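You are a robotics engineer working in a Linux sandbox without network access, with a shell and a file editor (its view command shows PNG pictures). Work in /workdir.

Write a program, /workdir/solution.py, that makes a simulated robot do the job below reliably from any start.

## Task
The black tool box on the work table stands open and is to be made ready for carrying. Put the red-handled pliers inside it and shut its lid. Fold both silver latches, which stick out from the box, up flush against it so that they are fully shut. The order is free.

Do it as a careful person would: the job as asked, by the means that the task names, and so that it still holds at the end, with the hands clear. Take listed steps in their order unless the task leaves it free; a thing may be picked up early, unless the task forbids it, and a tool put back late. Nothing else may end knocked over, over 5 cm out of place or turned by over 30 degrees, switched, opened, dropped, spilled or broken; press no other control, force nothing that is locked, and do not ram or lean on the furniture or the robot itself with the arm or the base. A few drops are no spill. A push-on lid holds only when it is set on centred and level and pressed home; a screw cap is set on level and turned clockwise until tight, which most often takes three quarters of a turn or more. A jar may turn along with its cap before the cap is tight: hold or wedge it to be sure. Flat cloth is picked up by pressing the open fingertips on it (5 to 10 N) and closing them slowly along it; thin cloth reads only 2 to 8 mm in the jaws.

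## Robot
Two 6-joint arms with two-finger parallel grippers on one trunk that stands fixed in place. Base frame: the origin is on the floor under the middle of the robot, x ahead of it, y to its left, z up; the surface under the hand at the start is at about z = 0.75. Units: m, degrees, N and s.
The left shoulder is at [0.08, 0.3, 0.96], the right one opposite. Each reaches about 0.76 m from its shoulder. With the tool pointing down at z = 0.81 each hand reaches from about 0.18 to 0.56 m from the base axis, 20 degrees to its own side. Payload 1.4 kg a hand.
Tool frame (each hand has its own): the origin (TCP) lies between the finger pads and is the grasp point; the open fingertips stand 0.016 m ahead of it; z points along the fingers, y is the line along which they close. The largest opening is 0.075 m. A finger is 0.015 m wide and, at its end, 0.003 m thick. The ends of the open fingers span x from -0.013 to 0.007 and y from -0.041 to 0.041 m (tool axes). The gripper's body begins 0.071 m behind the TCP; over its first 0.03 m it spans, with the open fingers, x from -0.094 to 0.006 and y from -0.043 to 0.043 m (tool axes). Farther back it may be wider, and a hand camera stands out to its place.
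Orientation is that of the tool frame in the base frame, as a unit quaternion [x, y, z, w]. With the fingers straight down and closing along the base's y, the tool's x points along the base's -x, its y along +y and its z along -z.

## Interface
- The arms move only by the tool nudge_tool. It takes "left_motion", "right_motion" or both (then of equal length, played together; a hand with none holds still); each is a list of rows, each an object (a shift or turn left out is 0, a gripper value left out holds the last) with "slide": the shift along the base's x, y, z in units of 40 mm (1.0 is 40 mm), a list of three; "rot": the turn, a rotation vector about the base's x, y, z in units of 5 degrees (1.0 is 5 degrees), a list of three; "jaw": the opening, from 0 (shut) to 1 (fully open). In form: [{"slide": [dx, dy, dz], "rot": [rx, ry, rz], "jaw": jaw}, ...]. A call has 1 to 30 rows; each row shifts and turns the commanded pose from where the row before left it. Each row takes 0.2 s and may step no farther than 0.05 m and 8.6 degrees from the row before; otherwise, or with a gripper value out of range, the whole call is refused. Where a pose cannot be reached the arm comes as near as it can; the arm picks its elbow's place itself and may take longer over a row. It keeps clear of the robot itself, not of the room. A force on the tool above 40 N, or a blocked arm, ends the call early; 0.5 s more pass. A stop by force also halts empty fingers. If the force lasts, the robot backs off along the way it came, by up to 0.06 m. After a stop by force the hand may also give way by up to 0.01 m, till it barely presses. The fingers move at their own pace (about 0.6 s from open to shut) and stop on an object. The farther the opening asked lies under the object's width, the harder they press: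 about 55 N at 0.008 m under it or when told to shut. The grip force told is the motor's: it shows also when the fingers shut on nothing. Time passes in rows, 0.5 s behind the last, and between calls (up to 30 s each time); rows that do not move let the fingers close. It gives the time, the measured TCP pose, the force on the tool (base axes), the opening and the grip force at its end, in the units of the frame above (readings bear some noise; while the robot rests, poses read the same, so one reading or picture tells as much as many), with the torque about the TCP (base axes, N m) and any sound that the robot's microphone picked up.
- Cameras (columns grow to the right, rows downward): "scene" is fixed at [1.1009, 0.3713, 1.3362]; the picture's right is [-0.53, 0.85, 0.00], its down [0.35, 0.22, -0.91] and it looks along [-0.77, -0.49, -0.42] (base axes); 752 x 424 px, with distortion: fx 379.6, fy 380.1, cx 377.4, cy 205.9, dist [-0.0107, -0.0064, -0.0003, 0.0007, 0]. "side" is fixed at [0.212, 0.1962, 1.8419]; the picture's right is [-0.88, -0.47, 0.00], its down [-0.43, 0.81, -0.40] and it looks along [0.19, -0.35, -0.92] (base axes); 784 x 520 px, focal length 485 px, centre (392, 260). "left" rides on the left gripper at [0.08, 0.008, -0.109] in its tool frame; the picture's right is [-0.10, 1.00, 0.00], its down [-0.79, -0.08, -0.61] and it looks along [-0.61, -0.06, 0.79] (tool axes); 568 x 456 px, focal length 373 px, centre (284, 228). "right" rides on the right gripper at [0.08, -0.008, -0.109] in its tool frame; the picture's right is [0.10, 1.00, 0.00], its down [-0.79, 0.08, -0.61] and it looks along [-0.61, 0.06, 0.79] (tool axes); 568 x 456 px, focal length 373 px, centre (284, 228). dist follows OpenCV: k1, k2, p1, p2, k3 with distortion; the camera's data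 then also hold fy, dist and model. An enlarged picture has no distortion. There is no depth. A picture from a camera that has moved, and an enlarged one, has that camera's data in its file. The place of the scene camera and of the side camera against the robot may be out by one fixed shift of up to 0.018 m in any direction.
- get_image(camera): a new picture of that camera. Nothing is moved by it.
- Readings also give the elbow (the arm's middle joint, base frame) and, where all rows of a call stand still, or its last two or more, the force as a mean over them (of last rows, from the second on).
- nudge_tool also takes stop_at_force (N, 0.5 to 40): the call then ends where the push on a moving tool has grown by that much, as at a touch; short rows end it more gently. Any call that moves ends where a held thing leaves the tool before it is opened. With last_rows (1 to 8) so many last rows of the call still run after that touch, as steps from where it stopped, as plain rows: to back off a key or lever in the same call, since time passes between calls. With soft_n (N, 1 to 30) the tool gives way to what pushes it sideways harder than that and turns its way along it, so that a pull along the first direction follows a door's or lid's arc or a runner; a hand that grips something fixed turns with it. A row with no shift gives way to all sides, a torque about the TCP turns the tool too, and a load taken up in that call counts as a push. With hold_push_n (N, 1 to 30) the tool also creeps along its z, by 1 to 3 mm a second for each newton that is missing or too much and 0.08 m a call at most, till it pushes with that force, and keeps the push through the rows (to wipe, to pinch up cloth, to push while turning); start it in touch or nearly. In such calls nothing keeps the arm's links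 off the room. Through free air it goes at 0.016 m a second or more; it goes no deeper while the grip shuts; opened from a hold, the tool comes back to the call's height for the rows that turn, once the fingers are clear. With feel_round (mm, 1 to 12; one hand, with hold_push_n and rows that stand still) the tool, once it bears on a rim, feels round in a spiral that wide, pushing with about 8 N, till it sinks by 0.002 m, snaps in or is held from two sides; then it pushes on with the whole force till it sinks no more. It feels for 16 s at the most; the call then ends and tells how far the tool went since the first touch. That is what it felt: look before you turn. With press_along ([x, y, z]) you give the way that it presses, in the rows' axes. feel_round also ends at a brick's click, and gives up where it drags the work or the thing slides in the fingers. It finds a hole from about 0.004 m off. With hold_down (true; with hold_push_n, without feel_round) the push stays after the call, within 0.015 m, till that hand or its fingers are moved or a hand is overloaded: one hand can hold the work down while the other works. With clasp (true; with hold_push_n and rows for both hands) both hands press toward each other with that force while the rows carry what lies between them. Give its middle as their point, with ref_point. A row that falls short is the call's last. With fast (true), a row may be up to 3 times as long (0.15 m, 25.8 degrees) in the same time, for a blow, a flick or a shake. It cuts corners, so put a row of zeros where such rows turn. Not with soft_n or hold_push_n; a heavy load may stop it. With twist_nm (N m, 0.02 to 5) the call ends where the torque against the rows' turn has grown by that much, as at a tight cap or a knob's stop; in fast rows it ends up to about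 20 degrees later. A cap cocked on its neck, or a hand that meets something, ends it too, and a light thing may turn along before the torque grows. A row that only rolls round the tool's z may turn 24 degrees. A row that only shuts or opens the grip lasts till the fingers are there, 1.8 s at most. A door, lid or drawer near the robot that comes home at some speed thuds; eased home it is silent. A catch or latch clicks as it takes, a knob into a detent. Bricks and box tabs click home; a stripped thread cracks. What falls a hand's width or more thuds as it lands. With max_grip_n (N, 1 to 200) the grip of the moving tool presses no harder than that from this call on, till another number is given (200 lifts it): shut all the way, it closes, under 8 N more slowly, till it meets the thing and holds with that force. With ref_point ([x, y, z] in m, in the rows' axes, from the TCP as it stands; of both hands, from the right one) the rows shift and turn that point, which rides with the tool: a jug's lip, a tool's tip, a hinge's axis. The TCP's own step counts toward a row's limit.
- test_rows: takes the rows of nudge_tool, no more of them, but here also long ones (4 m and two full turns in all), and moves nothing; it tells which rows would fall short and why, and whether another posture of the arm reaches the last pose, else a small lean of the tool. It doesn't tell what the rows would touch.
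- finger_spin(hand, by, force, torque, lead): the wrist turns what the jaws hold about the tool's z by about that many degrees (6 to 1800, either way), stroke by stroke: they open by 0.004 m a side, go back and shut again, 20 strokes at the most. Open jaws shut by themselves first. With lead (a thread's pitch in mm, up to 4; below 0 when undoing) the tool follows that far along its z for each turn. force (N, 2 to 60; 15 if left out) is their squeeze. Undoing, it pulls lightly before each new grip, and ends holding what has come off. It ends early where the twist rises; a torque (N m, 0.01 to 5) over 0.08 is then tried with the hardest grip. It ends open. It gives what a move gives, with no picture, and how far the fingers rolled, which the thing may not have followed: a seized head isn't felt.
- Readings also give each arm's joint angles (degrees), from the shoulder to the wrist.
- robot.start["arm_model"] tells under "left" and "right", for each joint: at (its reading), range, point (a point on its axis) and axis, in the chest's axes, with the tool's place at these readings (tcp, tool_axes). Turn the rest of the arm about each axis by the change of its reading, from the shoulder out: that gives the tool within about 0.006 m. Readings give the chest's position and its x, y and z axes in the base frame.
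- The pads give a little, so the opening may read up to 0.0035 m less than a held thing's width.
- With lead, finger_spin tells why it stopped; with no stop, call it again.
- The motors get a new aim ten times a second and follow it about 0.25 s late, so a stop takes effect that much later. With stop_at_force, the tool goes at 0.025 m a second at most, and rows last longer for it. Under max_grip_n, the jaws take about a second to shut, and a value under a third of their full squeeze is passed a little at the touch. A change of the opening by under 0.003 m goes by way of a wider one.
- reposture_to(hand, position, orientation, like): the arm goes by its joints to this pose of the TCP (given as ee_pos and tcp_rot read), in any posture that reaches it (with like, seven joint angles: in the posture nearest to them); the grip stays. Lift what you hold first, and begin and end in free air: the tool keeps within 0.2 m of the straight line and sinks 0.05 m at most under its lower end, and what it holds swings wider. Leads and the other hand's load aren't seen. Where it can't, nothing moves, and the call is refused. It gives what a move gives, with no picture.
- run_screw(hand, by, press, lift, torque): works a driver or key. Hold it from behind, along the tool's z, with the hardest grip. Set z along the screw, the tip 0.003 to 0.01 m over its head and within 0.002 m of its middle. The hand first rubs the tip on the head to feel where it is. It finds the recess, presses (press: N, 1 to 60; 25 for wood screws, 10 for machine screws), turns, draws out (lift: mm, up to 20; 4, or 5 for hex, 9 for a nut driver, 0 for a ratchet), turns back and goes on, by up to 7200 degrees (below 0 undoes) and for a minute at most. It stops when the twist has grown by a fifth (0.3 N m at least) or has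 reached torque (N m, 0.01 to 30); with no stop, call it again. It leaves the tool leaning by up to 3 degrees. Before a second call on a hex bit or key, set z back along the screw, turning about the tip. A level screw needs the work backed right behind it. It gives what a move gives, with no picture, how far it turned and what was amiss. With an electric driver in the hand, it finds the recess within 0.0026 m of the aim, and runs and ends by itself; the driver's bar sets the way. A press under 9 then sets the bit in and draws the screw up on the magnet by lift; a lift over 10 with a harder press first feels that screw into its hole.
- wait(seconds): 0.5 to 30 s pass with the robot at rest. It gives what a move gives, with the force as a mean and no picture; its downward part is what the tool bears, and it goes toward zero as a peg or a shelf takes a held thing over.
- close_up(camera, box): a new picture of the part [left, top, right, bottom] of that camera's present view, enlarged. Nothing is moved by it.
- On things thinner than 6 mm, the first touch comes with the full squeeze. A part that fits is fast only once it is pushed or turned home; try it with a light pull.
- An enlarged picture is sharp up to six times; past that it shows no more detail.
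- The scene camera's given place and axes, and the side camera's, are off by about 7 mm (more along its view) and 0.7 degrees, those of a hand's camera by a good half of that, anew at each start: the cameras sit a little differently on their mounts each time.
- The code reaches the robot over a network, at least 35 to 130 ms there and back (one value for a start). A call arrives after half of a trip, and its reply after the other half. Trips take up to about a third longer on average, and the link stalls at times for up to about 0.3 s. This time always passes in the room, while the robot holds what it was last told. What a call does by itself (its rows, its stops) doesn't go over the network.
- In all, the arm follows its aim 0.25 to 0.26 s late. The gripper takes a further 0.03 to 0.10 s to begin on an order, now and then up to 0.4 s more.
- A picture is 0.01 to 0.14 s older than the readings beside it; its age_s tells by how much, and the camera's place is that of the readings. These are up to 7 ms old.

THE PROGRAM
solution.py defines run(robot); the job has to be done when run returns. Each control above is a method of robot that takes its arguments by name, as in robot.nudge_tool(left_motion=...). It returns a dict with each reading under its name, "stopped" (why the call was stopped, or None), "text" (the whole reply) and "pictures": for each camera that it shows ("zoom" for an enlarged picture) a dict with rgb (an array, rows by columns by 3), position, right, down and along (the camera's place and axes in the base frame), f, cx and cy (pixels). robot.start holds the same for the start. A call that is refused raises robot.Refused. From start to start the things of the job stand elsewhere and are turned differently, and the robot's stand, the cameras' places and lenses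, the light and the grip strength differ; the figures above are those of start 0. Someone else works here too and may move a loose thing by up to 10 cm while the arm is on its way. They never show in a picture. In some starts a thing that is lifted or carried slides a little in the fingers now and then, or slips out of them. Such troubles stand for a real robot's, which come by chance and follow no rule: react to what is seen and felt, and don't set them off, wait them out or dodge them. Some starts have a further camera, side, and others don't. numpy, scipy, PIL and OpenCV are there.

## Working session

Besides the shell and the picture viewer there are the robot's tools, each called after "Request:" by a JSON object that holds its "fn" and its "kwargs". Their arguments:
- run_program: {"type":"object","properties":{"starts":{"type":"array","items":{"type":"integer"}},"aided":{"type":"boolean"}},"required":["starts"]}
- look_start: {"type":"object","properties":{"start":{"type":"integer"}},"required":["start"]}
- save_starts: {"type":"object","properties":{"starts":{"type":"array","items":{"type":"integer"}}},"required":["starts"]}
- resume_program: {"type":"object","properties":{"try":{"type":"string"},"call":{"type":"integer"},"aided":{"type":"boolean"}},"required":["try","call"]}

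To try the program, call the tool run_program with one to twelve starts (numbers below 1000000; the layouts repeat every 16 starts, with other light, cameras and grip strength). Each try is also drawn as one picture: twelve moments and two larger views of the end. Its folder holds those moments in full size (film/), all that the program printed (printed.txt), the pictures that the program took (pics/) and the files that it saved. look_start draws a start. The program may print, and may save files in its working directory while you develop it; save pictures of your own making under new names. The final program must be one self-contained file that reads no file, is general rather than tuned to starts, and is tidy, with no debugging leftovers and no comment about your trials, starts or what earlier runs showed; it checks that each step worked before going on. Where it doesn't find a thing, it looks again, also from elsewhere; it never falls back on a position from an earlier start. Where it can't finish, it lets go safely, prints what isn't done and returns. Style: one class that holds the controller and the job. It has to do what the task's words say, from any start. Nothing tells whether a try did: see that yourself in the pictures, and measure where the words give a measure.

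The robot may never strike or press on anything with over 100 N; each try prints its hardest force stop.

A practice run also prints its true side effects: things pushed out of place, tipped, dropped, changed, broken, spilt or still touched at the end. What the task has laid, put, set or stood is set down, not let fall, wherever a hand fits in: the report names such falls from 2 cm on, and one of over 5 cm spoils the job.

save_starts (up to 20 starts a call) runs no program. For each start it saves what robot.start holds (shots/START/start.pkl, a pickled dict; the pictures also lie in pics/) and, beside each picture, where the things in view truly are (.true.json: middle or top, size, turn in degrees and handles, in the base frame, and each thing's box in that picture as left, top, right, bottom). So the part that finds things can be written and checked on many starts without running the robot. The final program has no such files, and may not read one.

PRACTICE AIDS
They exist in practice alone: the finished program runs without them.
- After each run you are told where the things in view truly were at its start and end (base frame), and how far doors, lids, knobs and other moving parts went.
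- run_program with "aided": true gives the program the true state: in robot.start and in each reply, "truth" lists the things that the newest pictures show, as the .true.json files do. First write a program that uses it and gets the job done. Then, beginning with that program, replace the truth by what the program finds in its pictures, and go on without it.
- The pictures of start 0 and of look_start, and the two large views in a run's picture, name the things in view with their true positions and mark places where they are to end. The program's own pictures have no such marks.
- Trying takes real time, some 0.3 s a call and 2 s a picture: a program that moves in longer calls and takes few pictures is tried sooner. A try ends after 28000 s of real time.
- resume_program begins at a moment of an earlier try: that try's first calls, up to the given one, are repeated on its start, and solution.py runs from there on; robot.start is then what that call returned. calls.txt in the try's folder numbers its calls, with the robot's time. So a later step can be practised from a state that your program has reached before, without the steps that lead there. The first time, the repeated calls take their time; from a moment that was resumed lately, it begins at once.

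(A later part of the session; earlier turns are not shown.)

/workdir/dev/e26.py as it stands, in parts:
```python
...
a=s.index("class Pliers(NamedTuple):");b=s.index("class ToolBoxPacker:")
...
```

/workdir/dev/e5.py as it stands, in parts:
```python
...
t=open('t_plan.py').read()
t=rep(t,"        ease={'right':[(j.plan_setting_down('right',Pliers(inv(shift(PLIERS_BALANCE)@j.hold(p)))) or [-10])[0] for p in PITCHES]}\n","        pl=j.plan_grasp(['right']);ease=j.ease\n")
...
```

View /workdir/v/a.jpg

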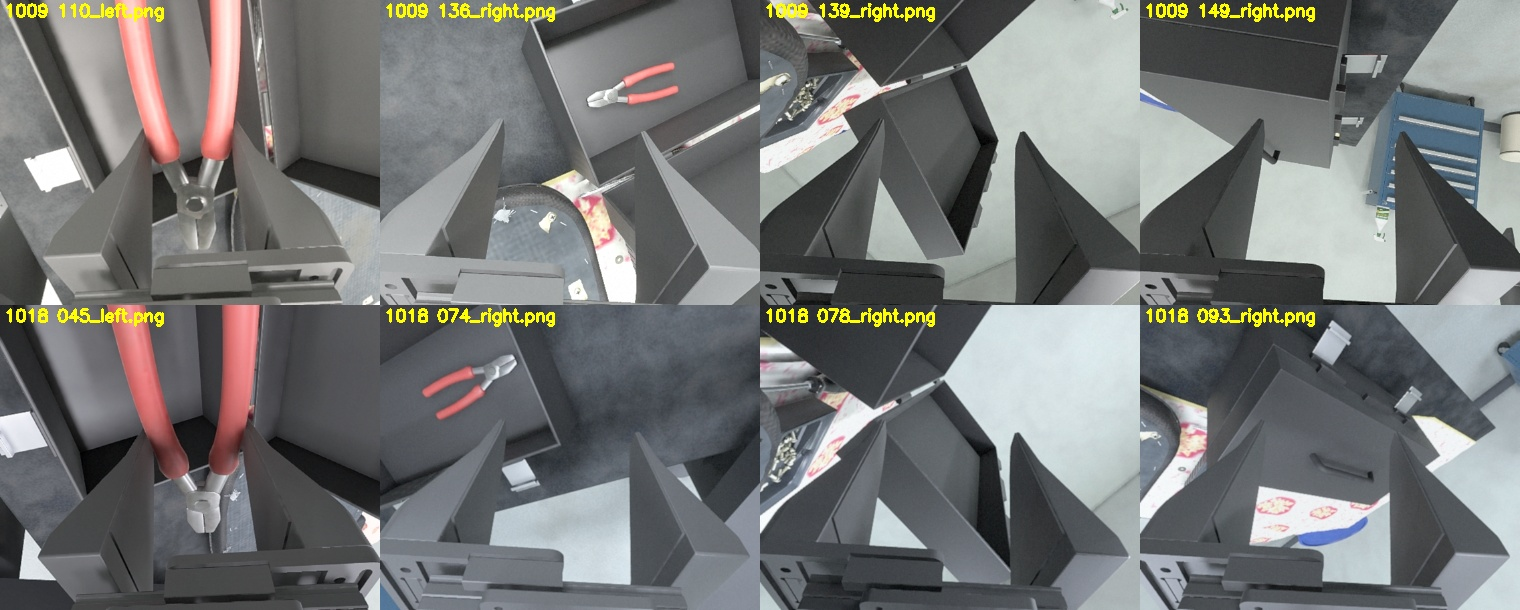

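Request:
{"fn": "run_program", "kwargs": {"starts": [1020,1021,1022,1023,20009,31415,77782,123452,250001,524290,707077,999999]}}

```text
start 1020: the program ran to its end; ended at 311 s after 120 calls; force stops 0; side effects: none; picture: runs/036_start1020/film.png
truly, at the start (base frame, m): pliers middle [0.534, -0.234, 0.758], turned 90.0 degrees; tool box top [0.591, 0.139, 0.76], turned -90.0 degrees; tool box lid middle [0.767, 0.133, 0.975], turned to 105.0 degrees (shut 0.0, open 105.0); left catch middle [0.462, 0.247, 0.841], turned to 100.0 degrees (shut 0.0, open 100.0); right catch middle [0.463, 0.027, 0.835], turned to 100.0 degrees (shut 0.0, open 100.0); tool box middle [0.59, 0.137, 0.82], turned -90.0 degrees; cross-head screwdriver middle [0.766, 0.05, 0.764], turned -95.0 degrees
truly, at the end (base frame, m): pliers middle [0.647, 0.103, 0.768], turned 104.0 degrees; tool box lid middle [0.578, 0.136, 0.921], turned to -0.0 degrees (shut 0.0, open 105.0); left catch middle [0.463, 0.244, 0.872], turned to 0.0 degrees (shut 0.0, open 100.0); right catch middle [0.469, 0.024, 0.868], turned to 0.0 degrees (shut 0.0, open 100.0)
truly, parts that move: tool box lid turns from 0 (shut) to 105 (open) degrees: 105 at the start, -0 to 105 on the way, -0 at the end; left catch turns from 0 (shut) to 100 (open) degrees: 100 at the start, -0 to 100 on the way, 0 at the end; right catch turns from 0 (shut) to 100 (open) degrees: 100 at the start, 0 to 100 on the way, 0 at the end
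Done: the pliers are in the box, and its lid and both latches are shut.

start 1021: the program ran to its end; ended at 260 s after 99 calls; force stops 0; side effects: none; picture: runs/036_start1021/film.png
truly, at the start (base frame, m): pliers middle [0.242, -0.131, 0.758], turned -128.0 degrees; tool box top [0.587, 0.034, 0.76], turned -135.0 degrees; tool box lid middle [0.707, -0.095, 0.975], turned to 105.0 degrees (shut 0.0, open 105.0); left catch middle [0.572, 0.201, 0.841], turned to 100.0 degrees (shut 0.0, open 100.0); right catch middle [0.417, 0.045, 0.835], turned to 100.0 degrees (shut 0.0, open 100.0); screw middle [0.502, -0.256, 0.821], turned -135.0 degrees; screw middle [0.587, -0.351, 0.821], turned -135.0 degrees; chair seat middle [0.502, -0.527, 0.79], turned -135.0 degrees; screw middle [0.678, -0.227, 0.769], turned 156.0 degrees; screw middle [0.684, -0.224, 0.766], turned -90.0 degrees; washer middle [0.696, -0.319, 0.751], turned -135.0 degrees; screw middle [0.696, -0.232, 0.771], turned -19.0 degrees; screw middle [0.705, -0.241, 0.77], turned -131.0 degrees; tool box middle [0.585, 0.033, 0.82], turned -135.0 degrees; washer middle [0.703, -0.216, 0.763], turned -75.0 degrees; screw middle [0.708, -0.216, 0.767], turned 75.0 degrees
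truly, at the end (base frame, m): tool box lid middle [0.579, 0.037, 0.921], turned to -0.0 degrees (shut 0.0, open 105.0); left catch middle [0.577, 0.195, 0.872], turned to 0.1 degrees (shut 0.0, open 100.0); right catch middle [0.422, 0.039, 0.869], turned to 0.0 degrees (shut 0.0, open 100.0); chair seat middle [0.502, -0.527, 0.79], turned -135.0 degrees; flat screwdriver middle [0.301, -0.714, 0.764], turned -39.0 degrees; screw middle [0.502, -0.256, 0.821], turned -135.0 degrees; screw middle [0.587, -0.351, 0.821], turned -135.0 degrees; tension knob middle [0.124, -0.815, 0.846], turned to 720.0 degrees (shut 0.0, open 2160.0); gas lift column middle [0.185, -0.869, 1.078], slid to 0.1 (shut 0.0, open 0.1)
truly, parts that move: tool box lid turns from 0 (shut) to 105 (open) degrees: 105 at the start, -0 to 105 on the way, -0 at the end; left catch turns from 0 (shut) to 100 (open) degrees: 100 at the start, 0.1 to 100 on the way, 0.1 at the end; right catch turns from 0 (shut) to 100 (open) degrees: 100 at the start, 0 to 100 on the way, 0 at the end; tension knob turns from 0 (shut) to 2160 (open) degrees: 720 at the start, 720 to 720 on the way, 720 at the end; gas lift column slides from 0 (shut) to 100 (open) mm: 100 at the start, 100 to 100 on the way, 100 at the end
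Done: the pliers are in the box, and its lid and both latches are shut.

start 1022: the program ran to its end; ended at 248 s after 101 calls; force stops 0; side effects: none; picture: runs/036_start1022/film.png
truly, at the start (base frame, m): pliers middle [0.27, -0.327, 0.758], turned 12.0 degrees; tool box top [0.587, -0.036, 0.76], turned -135.0 degrees; tool box lid middle [0.707, -0.165, 0.975], turned to 105.0 degrees (shut 0.0, open 105.0); left catch middle [0.572, 0.13, 0.841], turned to 100.0 degrees (shut 0.0, open 100.0); right catch middle [0.417, -0.025, 0.835], turned to 100.0 degrees (shut 0.0, open 100.0); screw middle [0.502, -0.327, 0.821], turned -135.0 degrees; screw middle [0.684, -0.295, 0.766], turned -90.0 degrees; chair seat middle [0.502, -0.598, 0.79], turned -135.0 degrees; washer middle [0.703, -0.286, 0.763], turned -75.0 degrees; screw middle [0.71, -0.266, 0.766], turned 48.0 degrees; tool box middle [0.585, -0.037, 0.82], turned -135.0 degrees; washer middle [0.696, -0.389, 0.751], turned -135.0 degrees; screw middle [0.715, -0.278, 0.766], turned -104.0 degrees; cross-head screwdriver middle [0.648, -0.223, 0.764], turned -140.0 degrees; screw tray middle [0.736, -0.313, 0.77], turned -135.0 degrees; washer middle [0.756, -0.329, 0.763], turned -115.0 degrees
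truly, at the end (base frame, m): tool box lid middle [0.576, -0.037, 0.921], turned to -0.0 degrees (shut 0.0, open 105.0); left catch middle [0.571, 0.121, 0.872], turned to 0.0 degrees (shut 0.0, open 100.0); right catch middle [0.419, -0.038, 0.868], turned to 0.0 degrees (shut 0.0, open 100.0); screw middle [0.502, -0.327, 0.821], turned -135.0 degrees; chair seat middle [0.502, -0.598, 0.79], turned -135.0 degrees; screw middle [0.587, -0.422, 0.821], turned -135.0 degrees; flat screwdriver middle [0.301, -0.785, 0.764], turned -39.0 degrees; screw middle [0.674, -0.51, 0.821], turned -135.0 degrees
truly, parts that move: tool box lid turns from 0 (shut) to 105 (open) degrees: 105 at the start, -0 to 105 on the way, -0 at the end; left catch turns from 0 (shut) to 100 (open) degrees: 100 at the start, -0 to 100 on the way, 0 at the end; right catch turns from 0 (shut) to 100 (open) degrees: 100 at the start, -0 to 100 on the way, 0 at the end
Done: the pliers are in the box, and its lid and both latches are shut.

start 1023: the program ran to its end; ended at 392 s after 164 calls; force stops 0; side effects: none; picture: runs/036_start1023/film.png
truly, at the start (base frame, m): pliers middle [0.293, -0.112, 0.758], turned -75.0 degrees; tool box top [0.622, -0.001, 0.76], turned -135.0 degrees; tool box lid middle [0.742, -0.13, 0.975], turned to 105.0 degrees (shut 0.0, open 105.0); left catch middle [0.607, 0.166, 0.841], turned to 100.0 degrees (shut 0.0, open 100.0); right catch middle [0.452, 0.01, 0.835], turned to 100.0 degrees (shut 0.0, open 100.0); screw middle [0.537, -0.292, 0.821], turned -135.0 degrees; chair seat middle [0.538, -0.563, 0.79], turned -135.0 degrees; screw middle [0.713, -0.263, 0.769], turned 156.0 degrees; screw middle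 [0.719, -0.26, 0.766], turned -90.0 degrees; screw middle [0.732, -0.267, 0.771], turned -19.0 degrees; screw middle [0.74, -0.276, 0.77], turned -131.0 degrees; washer middle [0.731, -0.354, 0.751], turned -135.0 degrees; washer middle [0.738, -0.251, 0.763], turned -75.0 degrees; screw middle [0.744, -0.252, 0.767], turned 75.0 degrees; screw middle [0.749, -0.271, 0.771], turned -158.0 degrees; screw middle [0.746, -0.231, 0.766], turned 48.0 degrees
truly, at the end (base frame, m): tool box lid middle [0.613, 0.0, 0.921], turned to -0.0 degrees (shut 0.0, open 105.0); left catch middle [0.609, 0.158, 0.872], turned to 0.1 degrees (shut 0.0, open 100.0); right catch middle [0.456, -0.001, 0.869], turned to 0.0 degrees (shut 0.0, open 100.0); chair seat middle [0.538, -0.563, 0.79], turned -135.0 degrees; flat screwdriver middle [0.336, -0.749, 0.764], turned -39.0 degrees; screw middle [0.622, -0.387, 0.821], turned -135.0 degrees; tension knob middle [0.159, -0.85, 0.846], turned to 720.0 degrees (shut 0.0, open 2160.0)
truly, parts that move: tool box lid turns from 0 (shut) to 105 (open) degrees: 105 at the start, -0 to 105 on the way, -0 at the end; left catch turns from 0 (shut) to 100 (open) degrees: 100 at the start, 0.1 to 100 on the way, 0.1 at the end; right catch turns from 0 (shut) to 100 (open) degrees: 100 at the start, 0 to 100 on the way, 0 at the end; tension knob turns from 0 (shut) to 2160 (open) degrees: 720 at the start, 720 to 720 on the way, 720 at the end
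Trying again: the pliers have moved.
Done: the pliers are in the box, and its lid and both latches are shut.

start 20009: the program ran to its end; ended at 402 s after 170 calls; force stops 0; side effects: none; picture: runs/036_start20009/film.png
truly, at the start (base frame, m): pliers middle [0.394, -0.191, 0.758], turned -128.0 degrees; tool box top [0.622, 0.07, 0.76], turned -135.0 degrees; tool box lid middle [0.742, -0.059, 0.975], turned to 105.0 degrees (shut 0.0, open 105.0); left catch middle [0.607, 0.236, 0.841], turned to 100.0 degrees (shut 0.0, open 100.0); right catch middle [0.452, 0.081, 0.835], turned to 100.0 degrees (shut 0.0, open 100.0); chair seat middle [0.538, -0.492, 0.79], turned -135.0 degrees; tool box middle [0.621, 0.069, 0.82], turned -135.0 degrees; screw middle [0.713, -0.192, 0.769], turned 156.0 degrees; screw middle [0.732, -0.197, 0.771], turned -19.0 degrees; screw middle [0.74, -0.206, 0.77], turned -131.0 degrees; flat screwdriver middle [0.336, -0.679, 0.764], turned -39.0 degrees; screw middle [0.744, -0.181, 0.767], turned 75.0 degrees; screw middle [0.751, -0.172, 0.766], turned -104.0 degrees; screw tray middle [0.771, -0.207, 0.77], turned -135.0 degrees; washer middle [0.794, -0.245, 0.763], turned -95.0 degrees; screw middle [0.801, -0.264, 0.766], turned 123.0 degrees
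truly, at the end (base frame, m): tool box lid middle [0.615, 0.072, 0.921], turned to -0.0 degrees (shut 0.0, open 105.0); left catch middle [0.613, 0.23, 0.872], turned to 0.0 degrees (shut 0.0, open 100.0); right catch middle [0.458, 0.074, 0.869], turned to 0.0 degrees (shut 0.0, open 100.0); flat screwdriver middle [0.336, -0.679, 0.764], turned -39.0 degrees; chair seat middle [0.538, -0.492, 0.79], turned -135.0 degrees; tension knob middle [0.159, -0.78, 0.846], turned to 720.0 degrees (shut 0.0, open 2160.0); gas lift column middle [0.221, -0.834, 1.078], slid to 0.1 (shut 0.0, open 0.1); screw middle [0.622, -0.316, 0.821], turned -135.0 degrees; rocking housing middle [0.201, -0.816, 0.809], turned to -0.0 degrees (shut 0.0, open 12.0)
truly, parts that move: tool box lid turns from 0 (shut) to 105 (open) degrees: 105 at the start, -0 to 105 on the way, -0 at the end; left catch turns from 0 (shut) to 100 (open) degrees: 100 at the start, -0 to 100 on the way, 0 at the end; right catch turns from 0 (shut) to 100 (open) degrees: 100 at the start, 0 to 100 on the way, 0 at the end; tension knob turns from 0 (shut) to 2160 (open) degrees: 720 at the start, 720 to 720 on the way, 720 at the end; gas lift column slides from 0 (shut) to 100 (open) mm: 100 at the start, 100 to 100 on the way, 100 at the end; rocking housing turns from 0 (shut) to 12 (open) degrees: -0 at the start, -0 to -0 on the way, -0 at the end
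Trying again: something lies too close beside the pliers.
Done: the pliers are in the box, and its lid and both latches are shut.

start 31415: the program ran to its end; ended at 271 s after 110 calls; force stops 0; side effects: none; picture: runs/036_start31415/film.png
truly, at the start (base frame, m): pliers middle [0.224, -0.21, 0.758], turned -155.0 degrees; tool box top [0.552, 0.07, 0.76], turned -135.0 degrees; tool box lid middle [0.672, -0.059, 0.975], turned to 105.0 degrees (shut 0.0, open 105.0); left catch middle [0.536, 0.236, 0.841], turned to 100.0 degrees (shut 0.0, open 100.0); right catch middle [0.381, 0.081, 0.835], turned to 100.0 degrees (shut 0.0, open 100.0); screw middle [0.551, -0.316, 0.821], turned -135.0 degrees; chair seat middle [0.467, -0.492, 0.79], turned -135.0 degrees; tool box middle [0.55, 0.069, 0.82], turned -135.0 degrees; screw middle [0.643, -0.192, 0.769], turned 156.0 degrees; washer middle [0.66, -0.283, 0.751], turned -135.0 degrees; screw middle [0.649, -0.189, 0.766], turned -90.0 degrees; screw middle [0.661, -0.197, 0.771], turned -19.0 degrees; screw middle [0.67, -0.206, 0.77], turned -131.0 degrees; screw middle [0.682, -0.229, 0.766], turned -109.0 degrees; screw middle [0.687, -0.247, 0.766], turned -138.0 degrees; screw middle [0.688, -0.225, 0.769], turned 87.0 degrees
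truly, at the end (base frame, m): tool box lid middle [0.545, 0.072, 0.921], turned to -0.0 degrees (shut 0.0, open 105.0); left catch middle [0.542, 0.23, 0.872], turned to 0.0 degrees (shut 0.0, open 100.0); right catch middle [0.388, 0.074, 0.869], turned to 0.0 degrees (shut 0.0, open 100.0); chair seat middle [0.467, -0.492, 0.79], turned -135.0 degrees; flat screwdriver middle [0.266, -0.679, 0.764], turned -39.0 degrees; screw middle [0.467, -0.221, 0.821], turned -135.0 degrees; screw middle [0.551, -0.316, 0.821], turned -135.0 degrees; screw middle [0.639, -0.404, 0.821], turned -135.0 degrees; gas lift column middle [0.15, -0.834, 1.078], slid to 0.1 (shut 0.0, open 0.1); tension knob middle [0.089, -0.78, 0.846], turned to 720.0 degrees (shut 0.0, open 2160.0); rocking housing middle [0.13, -0.816, 0.809], turned to -0.0 degrees (shut 0.0, open 12.0)
truly, parts that move: tool box lid turns from 0 (shut) to 105 (open) degrees: 105 at the start, -0 to 105 on the way, -0 at the end; left catch turns from 0 (shut) to 100 (open) degrees: 100 at the start, -0 to 100 on the way, 0 at the end; right catch turns from 0 (shut) to 100 (open) degrees: 100 at the start, 0 to 100 on the way, 0 at the end; gas lift column slides from 0 (shut) to 100 (open) mm: 100 at the start, 100 to 100 on the way, 100 at the end; tension knob turns from 0 (shut) to 2160 (open) degrees: 720 at the start, 720 to 720 on the way, 720 at the end; rocking housing turns from 0 (shut) to 12 (open) degrees: -0 at the start, -0 to -0 on the way, -0 at the end
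Done: the pliers are in the box, and its lid and both latches are shut.

start 77782: the program ran to its end; ended at 317 s after 131 calls; force stops 0; side effects: none; picture: runs/036_start77782/film.png
truly, at the start (base frame, m): pliers middle [0.473, -0.273, 0.758], turned 111.0 degrees; tool box top [0.591, 0.139, 0.76], turned -90.0 degrees; tool box lid middle [0.767, 0.133, 0.975], turned to 105.0 degrees (shut 0.0, open 105.0); left catch middle [0.462, 0.247, 0.841], turned to 100.0 degrees (shut 0.0, open 100.0); right catch middle [0.463, 0.027, 0.835], turned to 100.0 degrees (shut 0.0, open 100.0); tool box middle [0.59, 0.137, 0.82], turned -90.0 degrees
truly, at the end (base frame, m): tool box lid middle [0.584, 0.136, 0.921], turned to -0.0 degrees (shut 0.0, open 105.0); left catch middle [0.47, 0.246, 0.872], turned to 0.0 degrees (shut 0.0, open 100.0); right catch middle [0.471, 0.026, 0.869], turned to 0.0 degrees (shut 0.0, open 100.0)
truly, parts that move: tool box lid turns from 0 (shut) to 105 (open) degrees: 105 at the start, -0 to 105 on the way, -0 at the end; left catch turns from 0 (shut) to 100 (open) degrees: 100 at the start, -0 to 100 on the way, 0 at the end; right catch turns from 0 (shut) to 100 (open) degrees: 100 at the start, 0 to 100 on the way, 0 at the end
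Done: the pliers are in the box, and its lid and both latches are shut.

start 123452: the program ran to its end; ended at 301 s after 126 calls; force stops 0; side effects: none; picture: runs/036_start123452/film.png
truly, at the start (base frame, m): pliers middle [0.534, -0.234, 0.758], turned 90.0 degrees; tool box top [0.591, 0.139, 0.76], turned -90.0 degrees; tool box lid middle [0.767, 0.133, 0.975], turned to 105.0 degrees (shut 0.0, open 105.0); left catch middle [0.462, 0.247, 0.841], turned to 100.0 degrees (shut 0.0, open 100.0); right catch middle [0.463, 0.027, 0.835], turned to 100.0 degrees (shut 0.0, open 100.0); tool box middle [0.59, 0.137, 0.82], turned -90.0 degrees; screw middle [0.736, -0.126, 0.821], turned -90.0 degrees; cross-head screwdriver middle [0.766, 0.05, 0.764], turned -95.0 degrees
truly, at the end (base frame, m): tool box lid middle [0.583, 0.136, 0.921], turned to -0.0 degrees (shut 0.0, open 105.0); left catch middle [0.47, 0.246, 0.872], turned to 0.0 degrees (shut 0.0, open 100.0); right catch middle [0.471, 0.026, 0.869], turned to 0.0 degrees (shut 0.0, open 100.0)
truly, parts that move: tool box lid turns from 0 (shut) to 105 (open) degrees: 105 at the start, -0 to 105 on the way, -0 at the end; left catch turns from 0 (shut) to 100 (open) degrees: 100 at the start, -0 to 100 on the way, 0 at the end; right catch turns from 0 (shut) to 100 (open) degrees: 100 at the start, -0 to 100 on the way, 0 at the end
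Done: the pliers are in the box, and its lid and both latches are shut.

start 250001: the program ran to its end; ended at 283 s after 122 calls; force stops 0; side effects: none; picture: runs/036_start250001/film.png
truly, at the start (base frame, m): pliers middle [0.251, -0.137, 0.758], turned -113.0 degrees; tool box top [0.587, 0.034, 0.76], turned -135.0 degrees; tool box lid middle [0.707, -0.095, 0.975], turned to 105.0 degrees (shut 0.0, open 105.0); left catch middle [0.572, 0.201, 0.841], turned to 100.0 degrees (shut 0.0, open 100.0); right catch middle [0.417, 0.045, 0.835], turned to 100.0 degrees (shut 0.0, open 100.0); screw middle [0.502, -0.256, 0.821], turned -135.0 degrees; screw middle [0.587, -0.351, 0.821], turned -135.0 degrees; chair seat middle [0.502, -0.527, 0.79], turned -135.0 degrees; screw middle [0.678, -0.227, 0.769], turned 156.0 degrees; screw middle [0.674, -0.44, 0.821], turned -135.0 degrees; screw middle [0.684, -0.224, 0.766], turned -90.0 degrees; washer middle [0.696, -0.319, 0.751], turned -135.0 degrees; screw middle [0.696, -0.232, 0.771], turned -19.0 degrees; screw middle [0.705, -0.241, 0.77], turned -131.0 degrees; tool box middle [0.585, 0.033, 0.82], turned -135.0 degrees; washer middle [0.703, -0.216, 0.763], turned -75.0 degrees
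truly, at the end (base frame, m): tool box lid middle [0.58, 0.037, 0.921], turned to -0.0 degrees (shut 0.0, open 105.0); left catch middle [0.577, 0.195, 0.872], turned to 0.1 degrees (shut 0.0, open 100.0); right catch middle [0.423, 0.039, 0.869], turned to 0.0 degrees (shut 0.0, open 100.0); chair seat middle [0.502, -0.527, 0.79], turned -135.0 degrees; flat screwdriver middle [0.301, -0.714, 0.764], turned -39.0 degrees; screw middle [0.502, -0.256, 0.821], turned -135.0 degrees; screw middle [0.587, -0.351, 0.821], turned -135.0 degrees; tension knob middle [0.124, -0.815, 0.846], turned to 720.0 degrees (shut 0.0, open 2160.0); gas lift column middle [0.185, -0.869, 1.078], slid to 0.1 (shut 0.0, open 0.1); screw middle [0.674, -0.44, 0.821], turned -135.0 degrees
truly, parts that move: tool box lid turns from 0 (shut) to 105 (open) degrees: 105 at the start, -0 to 105 on the way, -0 at the end; left catch turns from 0 (shut) to 100 (open) degrees: 100 at the start, 0.1 to 100 on the way, 0.1 at the end; right catch turns from 0 (shut) to 100 (open) degrees: 100 at the start, 0 to 100 on the way, 0 at the end; tension knob turns from 0 (shut) to 2160 (open) degrees: 720 at the start, 720 to 720 on the way, 720 at the end; gas lift column slides from 0 (shut) to 100 (open) mm: 100 at the start, 100 to 100 on the way, 100 at the end
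Done: the pliers are in the box, and its lid and both latches are shut.

start 524290: the program ran to its end; ended at 273 s after 115 calls; force stops 0; side effects: none; picture: runs/036_start524290/film.png
truly, at the start (base frame, m): pliers middle [0.334, -0.149, 0.758], turned -129.0 degrees; tool box top [0.622, 0.07, 0.76], turned -135.0 degrees; tool box lid middle [0.742, -0.059, 0.975], turned to 105.0 degrees (shut 0.0, open 105.0); left catch middle [0.607, 0.236, 0.841], turned to 100.0 degrees (shut 0.0, open 100.0); right catch middle [0.452, 0.081, 0.835], turned to 100.0 degrees (shut 0.0, open 100.0); screw middle [0.537, -0.221, 0.821], turned -135.0 degrees; screw middle [0.622, -0.316, 0.821], turned -135.0 degrees; chair seat middle [0.538, -0.492, 0.79], turned -135.0 degrees; tool box middle [0.621, 0.069, 0.82], turned -135.0 degrees; washer middle [0.731, -0.283, 0.751], turned -135.0 degrees; screw middle [0.757, -0.247, 0.766], turned -138.0 degrees; screw middle [0.758, -0.225, 0.769], turned 87.0 degrees; screw middle [0.772, -0.237, 0.766], turned 21.0 degrees; screw middle [0.779, -0.253, 0.766], turned 165.0 degrees; screw middle [0.775, -0.217, 0.767], turned 54.0 degrees; screw tray middle [0.771, -0.207, 0.77], turned -135.0 degrees
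truly, at the end (base frame, m): tool box lid middle [0.614, 0.073, 0.921], turned to -0.0 degrees (shut 0.0, open 105.0); left catch middle [0.613, 0.231, 0.872], turned to 0.0 degrees (shut 0.0, open 100.0); right catch middle [0.458, 0.075, 0.869], turned to 0.0 degrees (shut 0.0, open 100.0); flat screwdriver middle [0.336, -0.679, 0.764], turned -39.0 degrees; chair seat middle [0.538, -0.492, 0.79], turned -135.0 degrees; tension knob middle [0.159, -0.78, 0.846], turned to 720.0 degrees (shut 0.0, open 2160.0); screw middle [0.537, -0.221, 0.821], turned -135.0 degrees; screw middle [0.622, -0.316, 0.821], turned -135.0 degrees; rocking housing middle [0.201, -0.816, 0.809], turned to -0.0 degrees (shut 0.0, open 12.0)
truly, parts that move: tool box lid turns from 0 (shut) to 105 (open) degrees: 105 at the start, -0 to 105 on the way, -0 at the end; left catch turns from 0 (shut) to 100 (open) degrees: 100 at the start, -0 to 100 on the way, 0 at the end; right catch turns from 0 (shut) to 100 (open) degrees: 100 at the start, 0 to 100 on the way, 0 at the end; tension knob turns from 0 (shut) to 2160 (open) degrees: 720 at the start, 720 to 720 on the way, 720 at the end; rocking housing turns from 0 (shut) to 12 (open) degrees: -0 at the start, -0 to -0 on the way, -0 at the end
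Done: the pliers are in the box, and its lid and both latches are shut.

start 707077: the program ran to its end; ended at 1704 s after 485 calls; force stops 0; side effects: none; picture: runs/036_start707077/film.png
truly, at the start (base frame, m): pliers middle [0.298, -0.154, 0.758], turned 14.0 degrees; tool box top [0.622, 0.07, 0.76], turned -135.0 degrees; tool box lid middle [0.742, -0.059, 0.975], turned to 105.0 degrees (shut 0.0, open 105.0); left catch middle [0.607, 0.236, 0.841], turned to 100.0 degrees (shut 0.0, open 100.0); right catch middle [0.452, 0.081, 0.835], turned to 100.0 degrees (shut 0.0, open 100.0); screw middle [0.537, -0.221, 0.821], turned -135.0 degrees; chair seat middle [0.538, -0.492, 0.79], turned -135.0 degrees; tool box middle [0.621, 0.069, 0.82], turned -135.0 degrees; screw middle [0.713, -0.192, 0.769], turned 156.0 degrees; washer middle [0.731, -0.283, 0.751], turned -135.0 degrees; screw middle [0.732, -0.197, 0.771], turned -19.0 degrees; screw middle [0.74, -0.206, 0.77], turned -131.0 degrees; screw middle [0.753, -0.229, 0.766], turned -109.0 degrees; screw middle [0.757, -0.247, 0.766], turned -138.0 degrees; screw middle [0.744, -0.181, 0.767], turned 75.0 degrees; screw middle [0.749, -0.2, 0.771], turned -158.0 degrees
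truly, at the end (base frame, m): pliers middle [0.484, -0.126, 0.829], turned 11.0 degrees; tool box top [0.622, 0.07, 0.76], turned -135.0 degrees; tool box lid middle [0.742, -0.059, 0.975], turned to 105.0 degrees (shut 0.0, open 105.0); left catch middle [0.607, 0.237, 0.841], turned to 100.0 degrees (shut 0.0, open 100.0); right catch middle [0.452, 0.081, 0.835], turned to 100.0 degrees (shut 0.0, open 100.0); flat screwdriver middle [0.336, -0.679, 0.764], turned -39.0 degrees; chair seat middle [0.538, -0.492, 0.79], turned -135.0 degrees; tension knob middle [0.159, -0.78, 0.846], turned to 720.0 degrees (shut 0.0, open 2160.0); screw middle [0.537, -0.221, 0.821], turned -135.0 degrees; gas lift column middle [0.221, -0.834, 1.078], slid to 0.1 (shut 0.0, open 0.1); screw middle [0.622, -0.316, 0.821], turned -135.0 degrees; rocking housing middle [0.201, -0.816, 0.809], turned to -0.0 degrees (shut 0.0, open 12.0)
truly, parts that move: tool box lid turns from 0 (shut) to 105 (open) degrees: 105 at the start, 105 to 105 on the way, 105 at the end; left catch turns from 0 (shut) to 100 (open) degrees: 100 at the start, 100 to 100 on the way, 100 at the end; right catch turns from 0 (shut) to 100 (open) degrees: 100 at the start, 100 to 100 on the way, 100 at the end; gas lift column slides from 0 (shut) to 100 (open) mm: 100 at the start, 100 to 100 on the way, 100 at the end; rocking housing turns from 0 (shut) to 12 (open) degrees: -0 at the start, -0 to -0 on the way, -0 at the end; tension knob turns from 0 (shut) to 2160 (open) degrees: 720 at the start, 720 to 720 on the way, 720 at the end
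Trying again: left hand: stopped in row 20 (left hand): the held thing left the tool; the commanded pose is now the measured one.
Trying again: the pliers are no longer where they were.
Trying again: the pliers are no longer where they were.
Trying again: the pliers are no longer where they were.
Trying again: the pliers were not found.
Trying again: the pliers are no longer where they were.
Trying again: the pliers are no longer where they were.
Trying again: the pliers are no longer where they were.
Trying again: the pliers were not found.
Trying again: the pliers are no longer where they were.
Trying again: the pliers were not found.
Trying again: the pliers are no longer where they were.
Trying again: the pliers are no longer where they were.
Trying again: the pliers are no longer where they were.
Not done: the pliers are not in the box; the lid is not shut; the right latch is not shut; the left latch is not shut.

start 999999: the program ran to its end; ended at 265 s after 107 calls; force stops 0; side effects: none; picture: runs/036_start999999/film.png
truly, at the start (base frame, m): pliers middle [0.293, -0.112, 0.758], turned -75.0 degrees; tool box top [0.622, -0.001, 0.76], turned -135.0 degrees; tool box lid middle [0.742, -0.13, 0.975], turned to 105.0 degrees (shut 0.0, open 105.0); left catch middle [0.607, 0.166, 0.841], turned to 100.0 degrees (shut 0.0, open 100.0); right catch middle [0.452, 0.01, 0.835], turned to 100.0 degrees (shut 0.0, open 100.0); screw middle [0.537, -0.292, 0.821], turned -135.0 degrees; chair seat middle [0.538, -0.563, 0.79], turned -135.0 degrees; screw middle [0.713, -0.263, 0.769], turned 156.0 degrees; screw middle [0.719, -0.26, 0.766], turned -90.0 degrees; screw middle [0.744, -0.252, 0.767], turned 75.0 degrees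; screw middle [0.749, -0.271, 0.771], turned -158.0 degrees; screw middle [0.753, -0.3, 0.766], turned -109.0 degrees; screw middle [0.758, -0.296, 0.769], turned 87.0 degrees; screw middle [0.757, -0.318, 0.766], turned -138.0 degrees; screw middle [0.751, -0.242, 0.766], turned -104.0 degrees; tool box middle [0.621, -0.002, 0.82], turned -135.0 degrees
truly, at the end (base frame, m): tool box lid middle [0.613, 0.0, 0.921], turned to -0.0 degrees (shut 0.0, open 105.0); left catch middle [0.609, 0.158, 0.872], turned to 0.1 degrees (shut 0.0, open 100.0); right catch middle [0.457, -0.001, 0.869], turned to 0.0 degrees (shut 0.0, open 100.0); chair seat middle [0.538, -0.563, 0.79], turned -135.0 degrees; screw middle [0.537, -0.292, 0.821], turned -135.0 degrees; flat screwdriver middle [0.336, -0.749, 0.764], turned -39.0 degrees; screw middle [0.622, -0.387, 0.821], turned -135.0 degrees; tension knob middle [0.159, -0.85, 0.846], turned to 720.0 degrees (shut 0.0, open 2160.0)
truly, parts that move: tool box lid turns from 0 (shut) to 105 (open) degrees: 105 at the start, -0 to 105 on the way, -0 at the end; left catch turns from 0 (shut) to 100 (open) degrees: 100 at the start, 0.1 to 100 on the way, 0.1 at the end; right catch turns from 0 (shut) to 100 (open) degrees: 100 at the start, 0 to 100 on the way, 0 at the end; tension knob turns from 0 (shut) to 2160 (open) degrees: 720 at the start, 720 to 720 on the way, 720 at the end
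Done: the pliers are in the box, and its lid and both latches are shut.
```

View /workdir/runs/036_start707077/film.png

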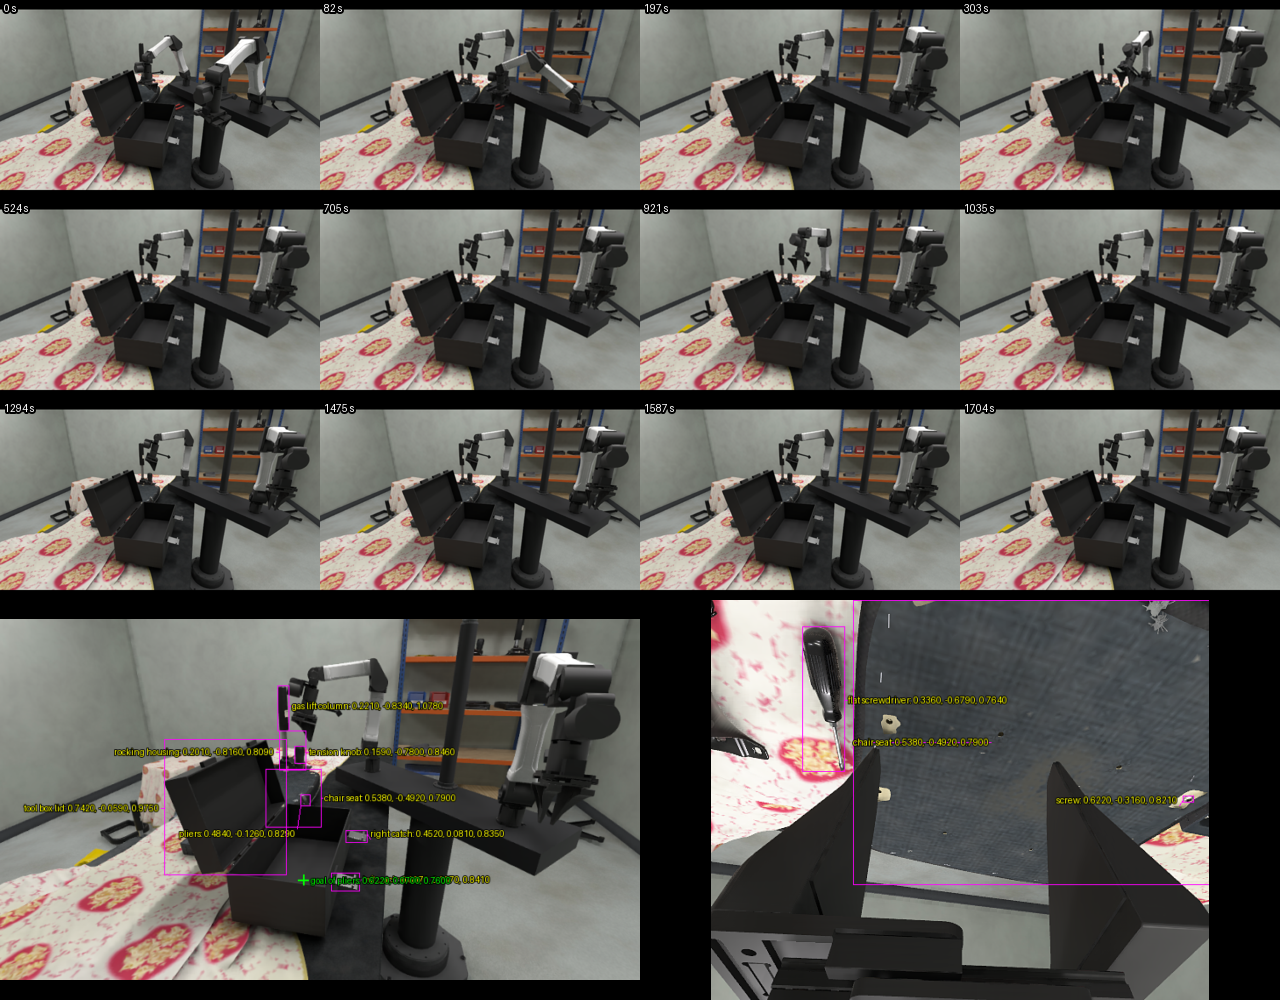

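```bash
cd /workdir && ls runs/036_start707077/pics/*.png | xargs -n1 basename | head -60 | tr '\n' ' '; echo; sed -n 1,90p runs/036_start707077/calls.txt | awk '{printf "%s %s %s | ", $1,$2,$4}'
```

```text
000_left.png 000_right.png 000_scene.png 000_side.png 006_side.png 007_scene.png 008_side.png 011_right.png 015_left.png 018_left.png 028_left.png 046_left.png 051_side.png 052_scene.png 060_side.png 061_scene.png 064_right.png 066_right.png 069_side.png 070_scene.png 072_right.png 075_right.png 077_right.png 082_left.png 085_left.png 089_side.png 090_scene.png 091_side.png 092_scene.png 094_right.png 097_right.png 099_right.png 102_right.png 105_left.png 109_right.png 111_right.png 113_right.png 116_right.png 118_right.png 120_right.png 123_side.png 124_scene.png 125_side.png 126_scene.png 128_right.png 130_right.png 133_right.png 136_right.png 138_right.png 140_right.png 143_side.png 144_scene.png 145_side.png 146_scene.png 148_right.png 150_right.png 152_right.png 155_right.png 159_left.png 161_right.png 
1 1.4 nudge_tool | 2 3.8 nudge_tool | 3 5.2 nudge_tool | 4 7.5 nudge_tool | 5 7.6 get_image | 6 7.7 get_image | 7 12.4 get_image | 8 18.6 nudge_tool | 9 18.6 get_image | 10 52.3 nudge_tool | 11 57.0 nudge_tool | 12 57.1 get_image | 13 61.5 nudge_tool | 14 61.5 get_image | 15 72.0 nudge_tool | 16 73.8 nudge_tool | 17 75.0 nudge_tool | 18 75.7 nudge_tool | 19 76.5 nudge_tool | 20 77.3 nudge_tool | 21 78.0 nudge_tool | 22 78.1 get_image | 23 80.2 nudge_tool | 24 81.0 nudge_tool | 25 81.7 nudge_tool | 26 82.5 nudge_tool | 27 83.5 nudge_tool | 28 84.2 nudge_tool | 29 85.0 nudge_tool | 30 85.8 nudge_tool | 31 86.6 nudge_tool | 32 87.3 nudge_tool | 33 88.1 nudge_tool | 34 88.9 nudge_tool | 35 89.7 nudge_tool | 36 90.4 nudge_tool | 37 91.2 nudge_tool | 38 91.2 get_image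 | 39 94.7 nudge_tool | 40 102.5 nudge_tool | 41 102.5 get_image | 42 102.6 get_image | 43 114.5 nudge_tool | 44 116.1 nudge_tool | 45 122.7 nudge_tool | 46 126.9 nudge_tool | 47 127.7 reposture_to | 48 127.7 get_image | 49 127.8 get_image | 50 138.6 nudge_tool | 51 138.7 get_image | 52 144.7 nudge_tool | 53 144.8 get_image | 54 150.4 nudge_tool | 55 150.5 get_image | 56 152.7 get_image | 57 159.1 nudge_tool | 58 159.1 get_image | 59 166.5 nudge_tool | 60 166.6 get_image | 61 170.9 nudge_tool | 62 171.0 get_image | 63 197.3 nudge_tool | 64 204.2 nudge_tool | 65 207.2 nudge_tool | 66 207.3 get_image | 67 210.5 nudge_tool | 68 210.5 get_image | 69 219.1 nudge_tool | 70 223.3 nudge_tool | 71 223.3 get_image | 72 223.4 get_image | 73 230.6 get_image | 74 233.1 get_image | 75 238.1 nudge_tool | 76 238.2 get_image | 77 245.6 nudge_tool | 78 245.6 get_image | 79 254.1 nudge_tool | 80 254.2 get_image | 81 258.9 nudge_tool | 82 259.0 get_image | 83 267.6 nudge_tool | 84 270.7 nudge_tool | 85 270.8 get_image | 86 276.7 nudge_tool | 87 279.2 nudge_tool | 88 279.2 get_image | 89 284.1 nudge_tool | 90 284.1 get_image | xargs: basename: terminated by signal 13
```

```bash
cd /workdir && cat > dev/mp.py <<'E'
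import sys,glob,os,cv2,numpy as np
d=sys.argv[1]; t=[]
for n in sys.argv[2:]:
    f=glob.glob(f'/workdir/runs/{d}/pics/{int(n):03d}_*.png')[0]
    im=cv2.imread(f); im=(255*(im/255.)**0.8).astype(np.uint8); im=cv2.resize(im,(510,400))
    cv2.putText(im,os.path.basename(f),(4,16),0,0.55,(0,255,255),2); t.append(im)
while len(t)%3: t.append(0*t[0])
cv2.imwrite('/workdir/v/a.jpg',np.vstack([np.hstack(t[i:i+3]) for i in range(0,len(t),3)]))
E
python dev/mp.py 036_start707077 51 60 64 66 72 75 77 82 85
```

```text
(no output)
```

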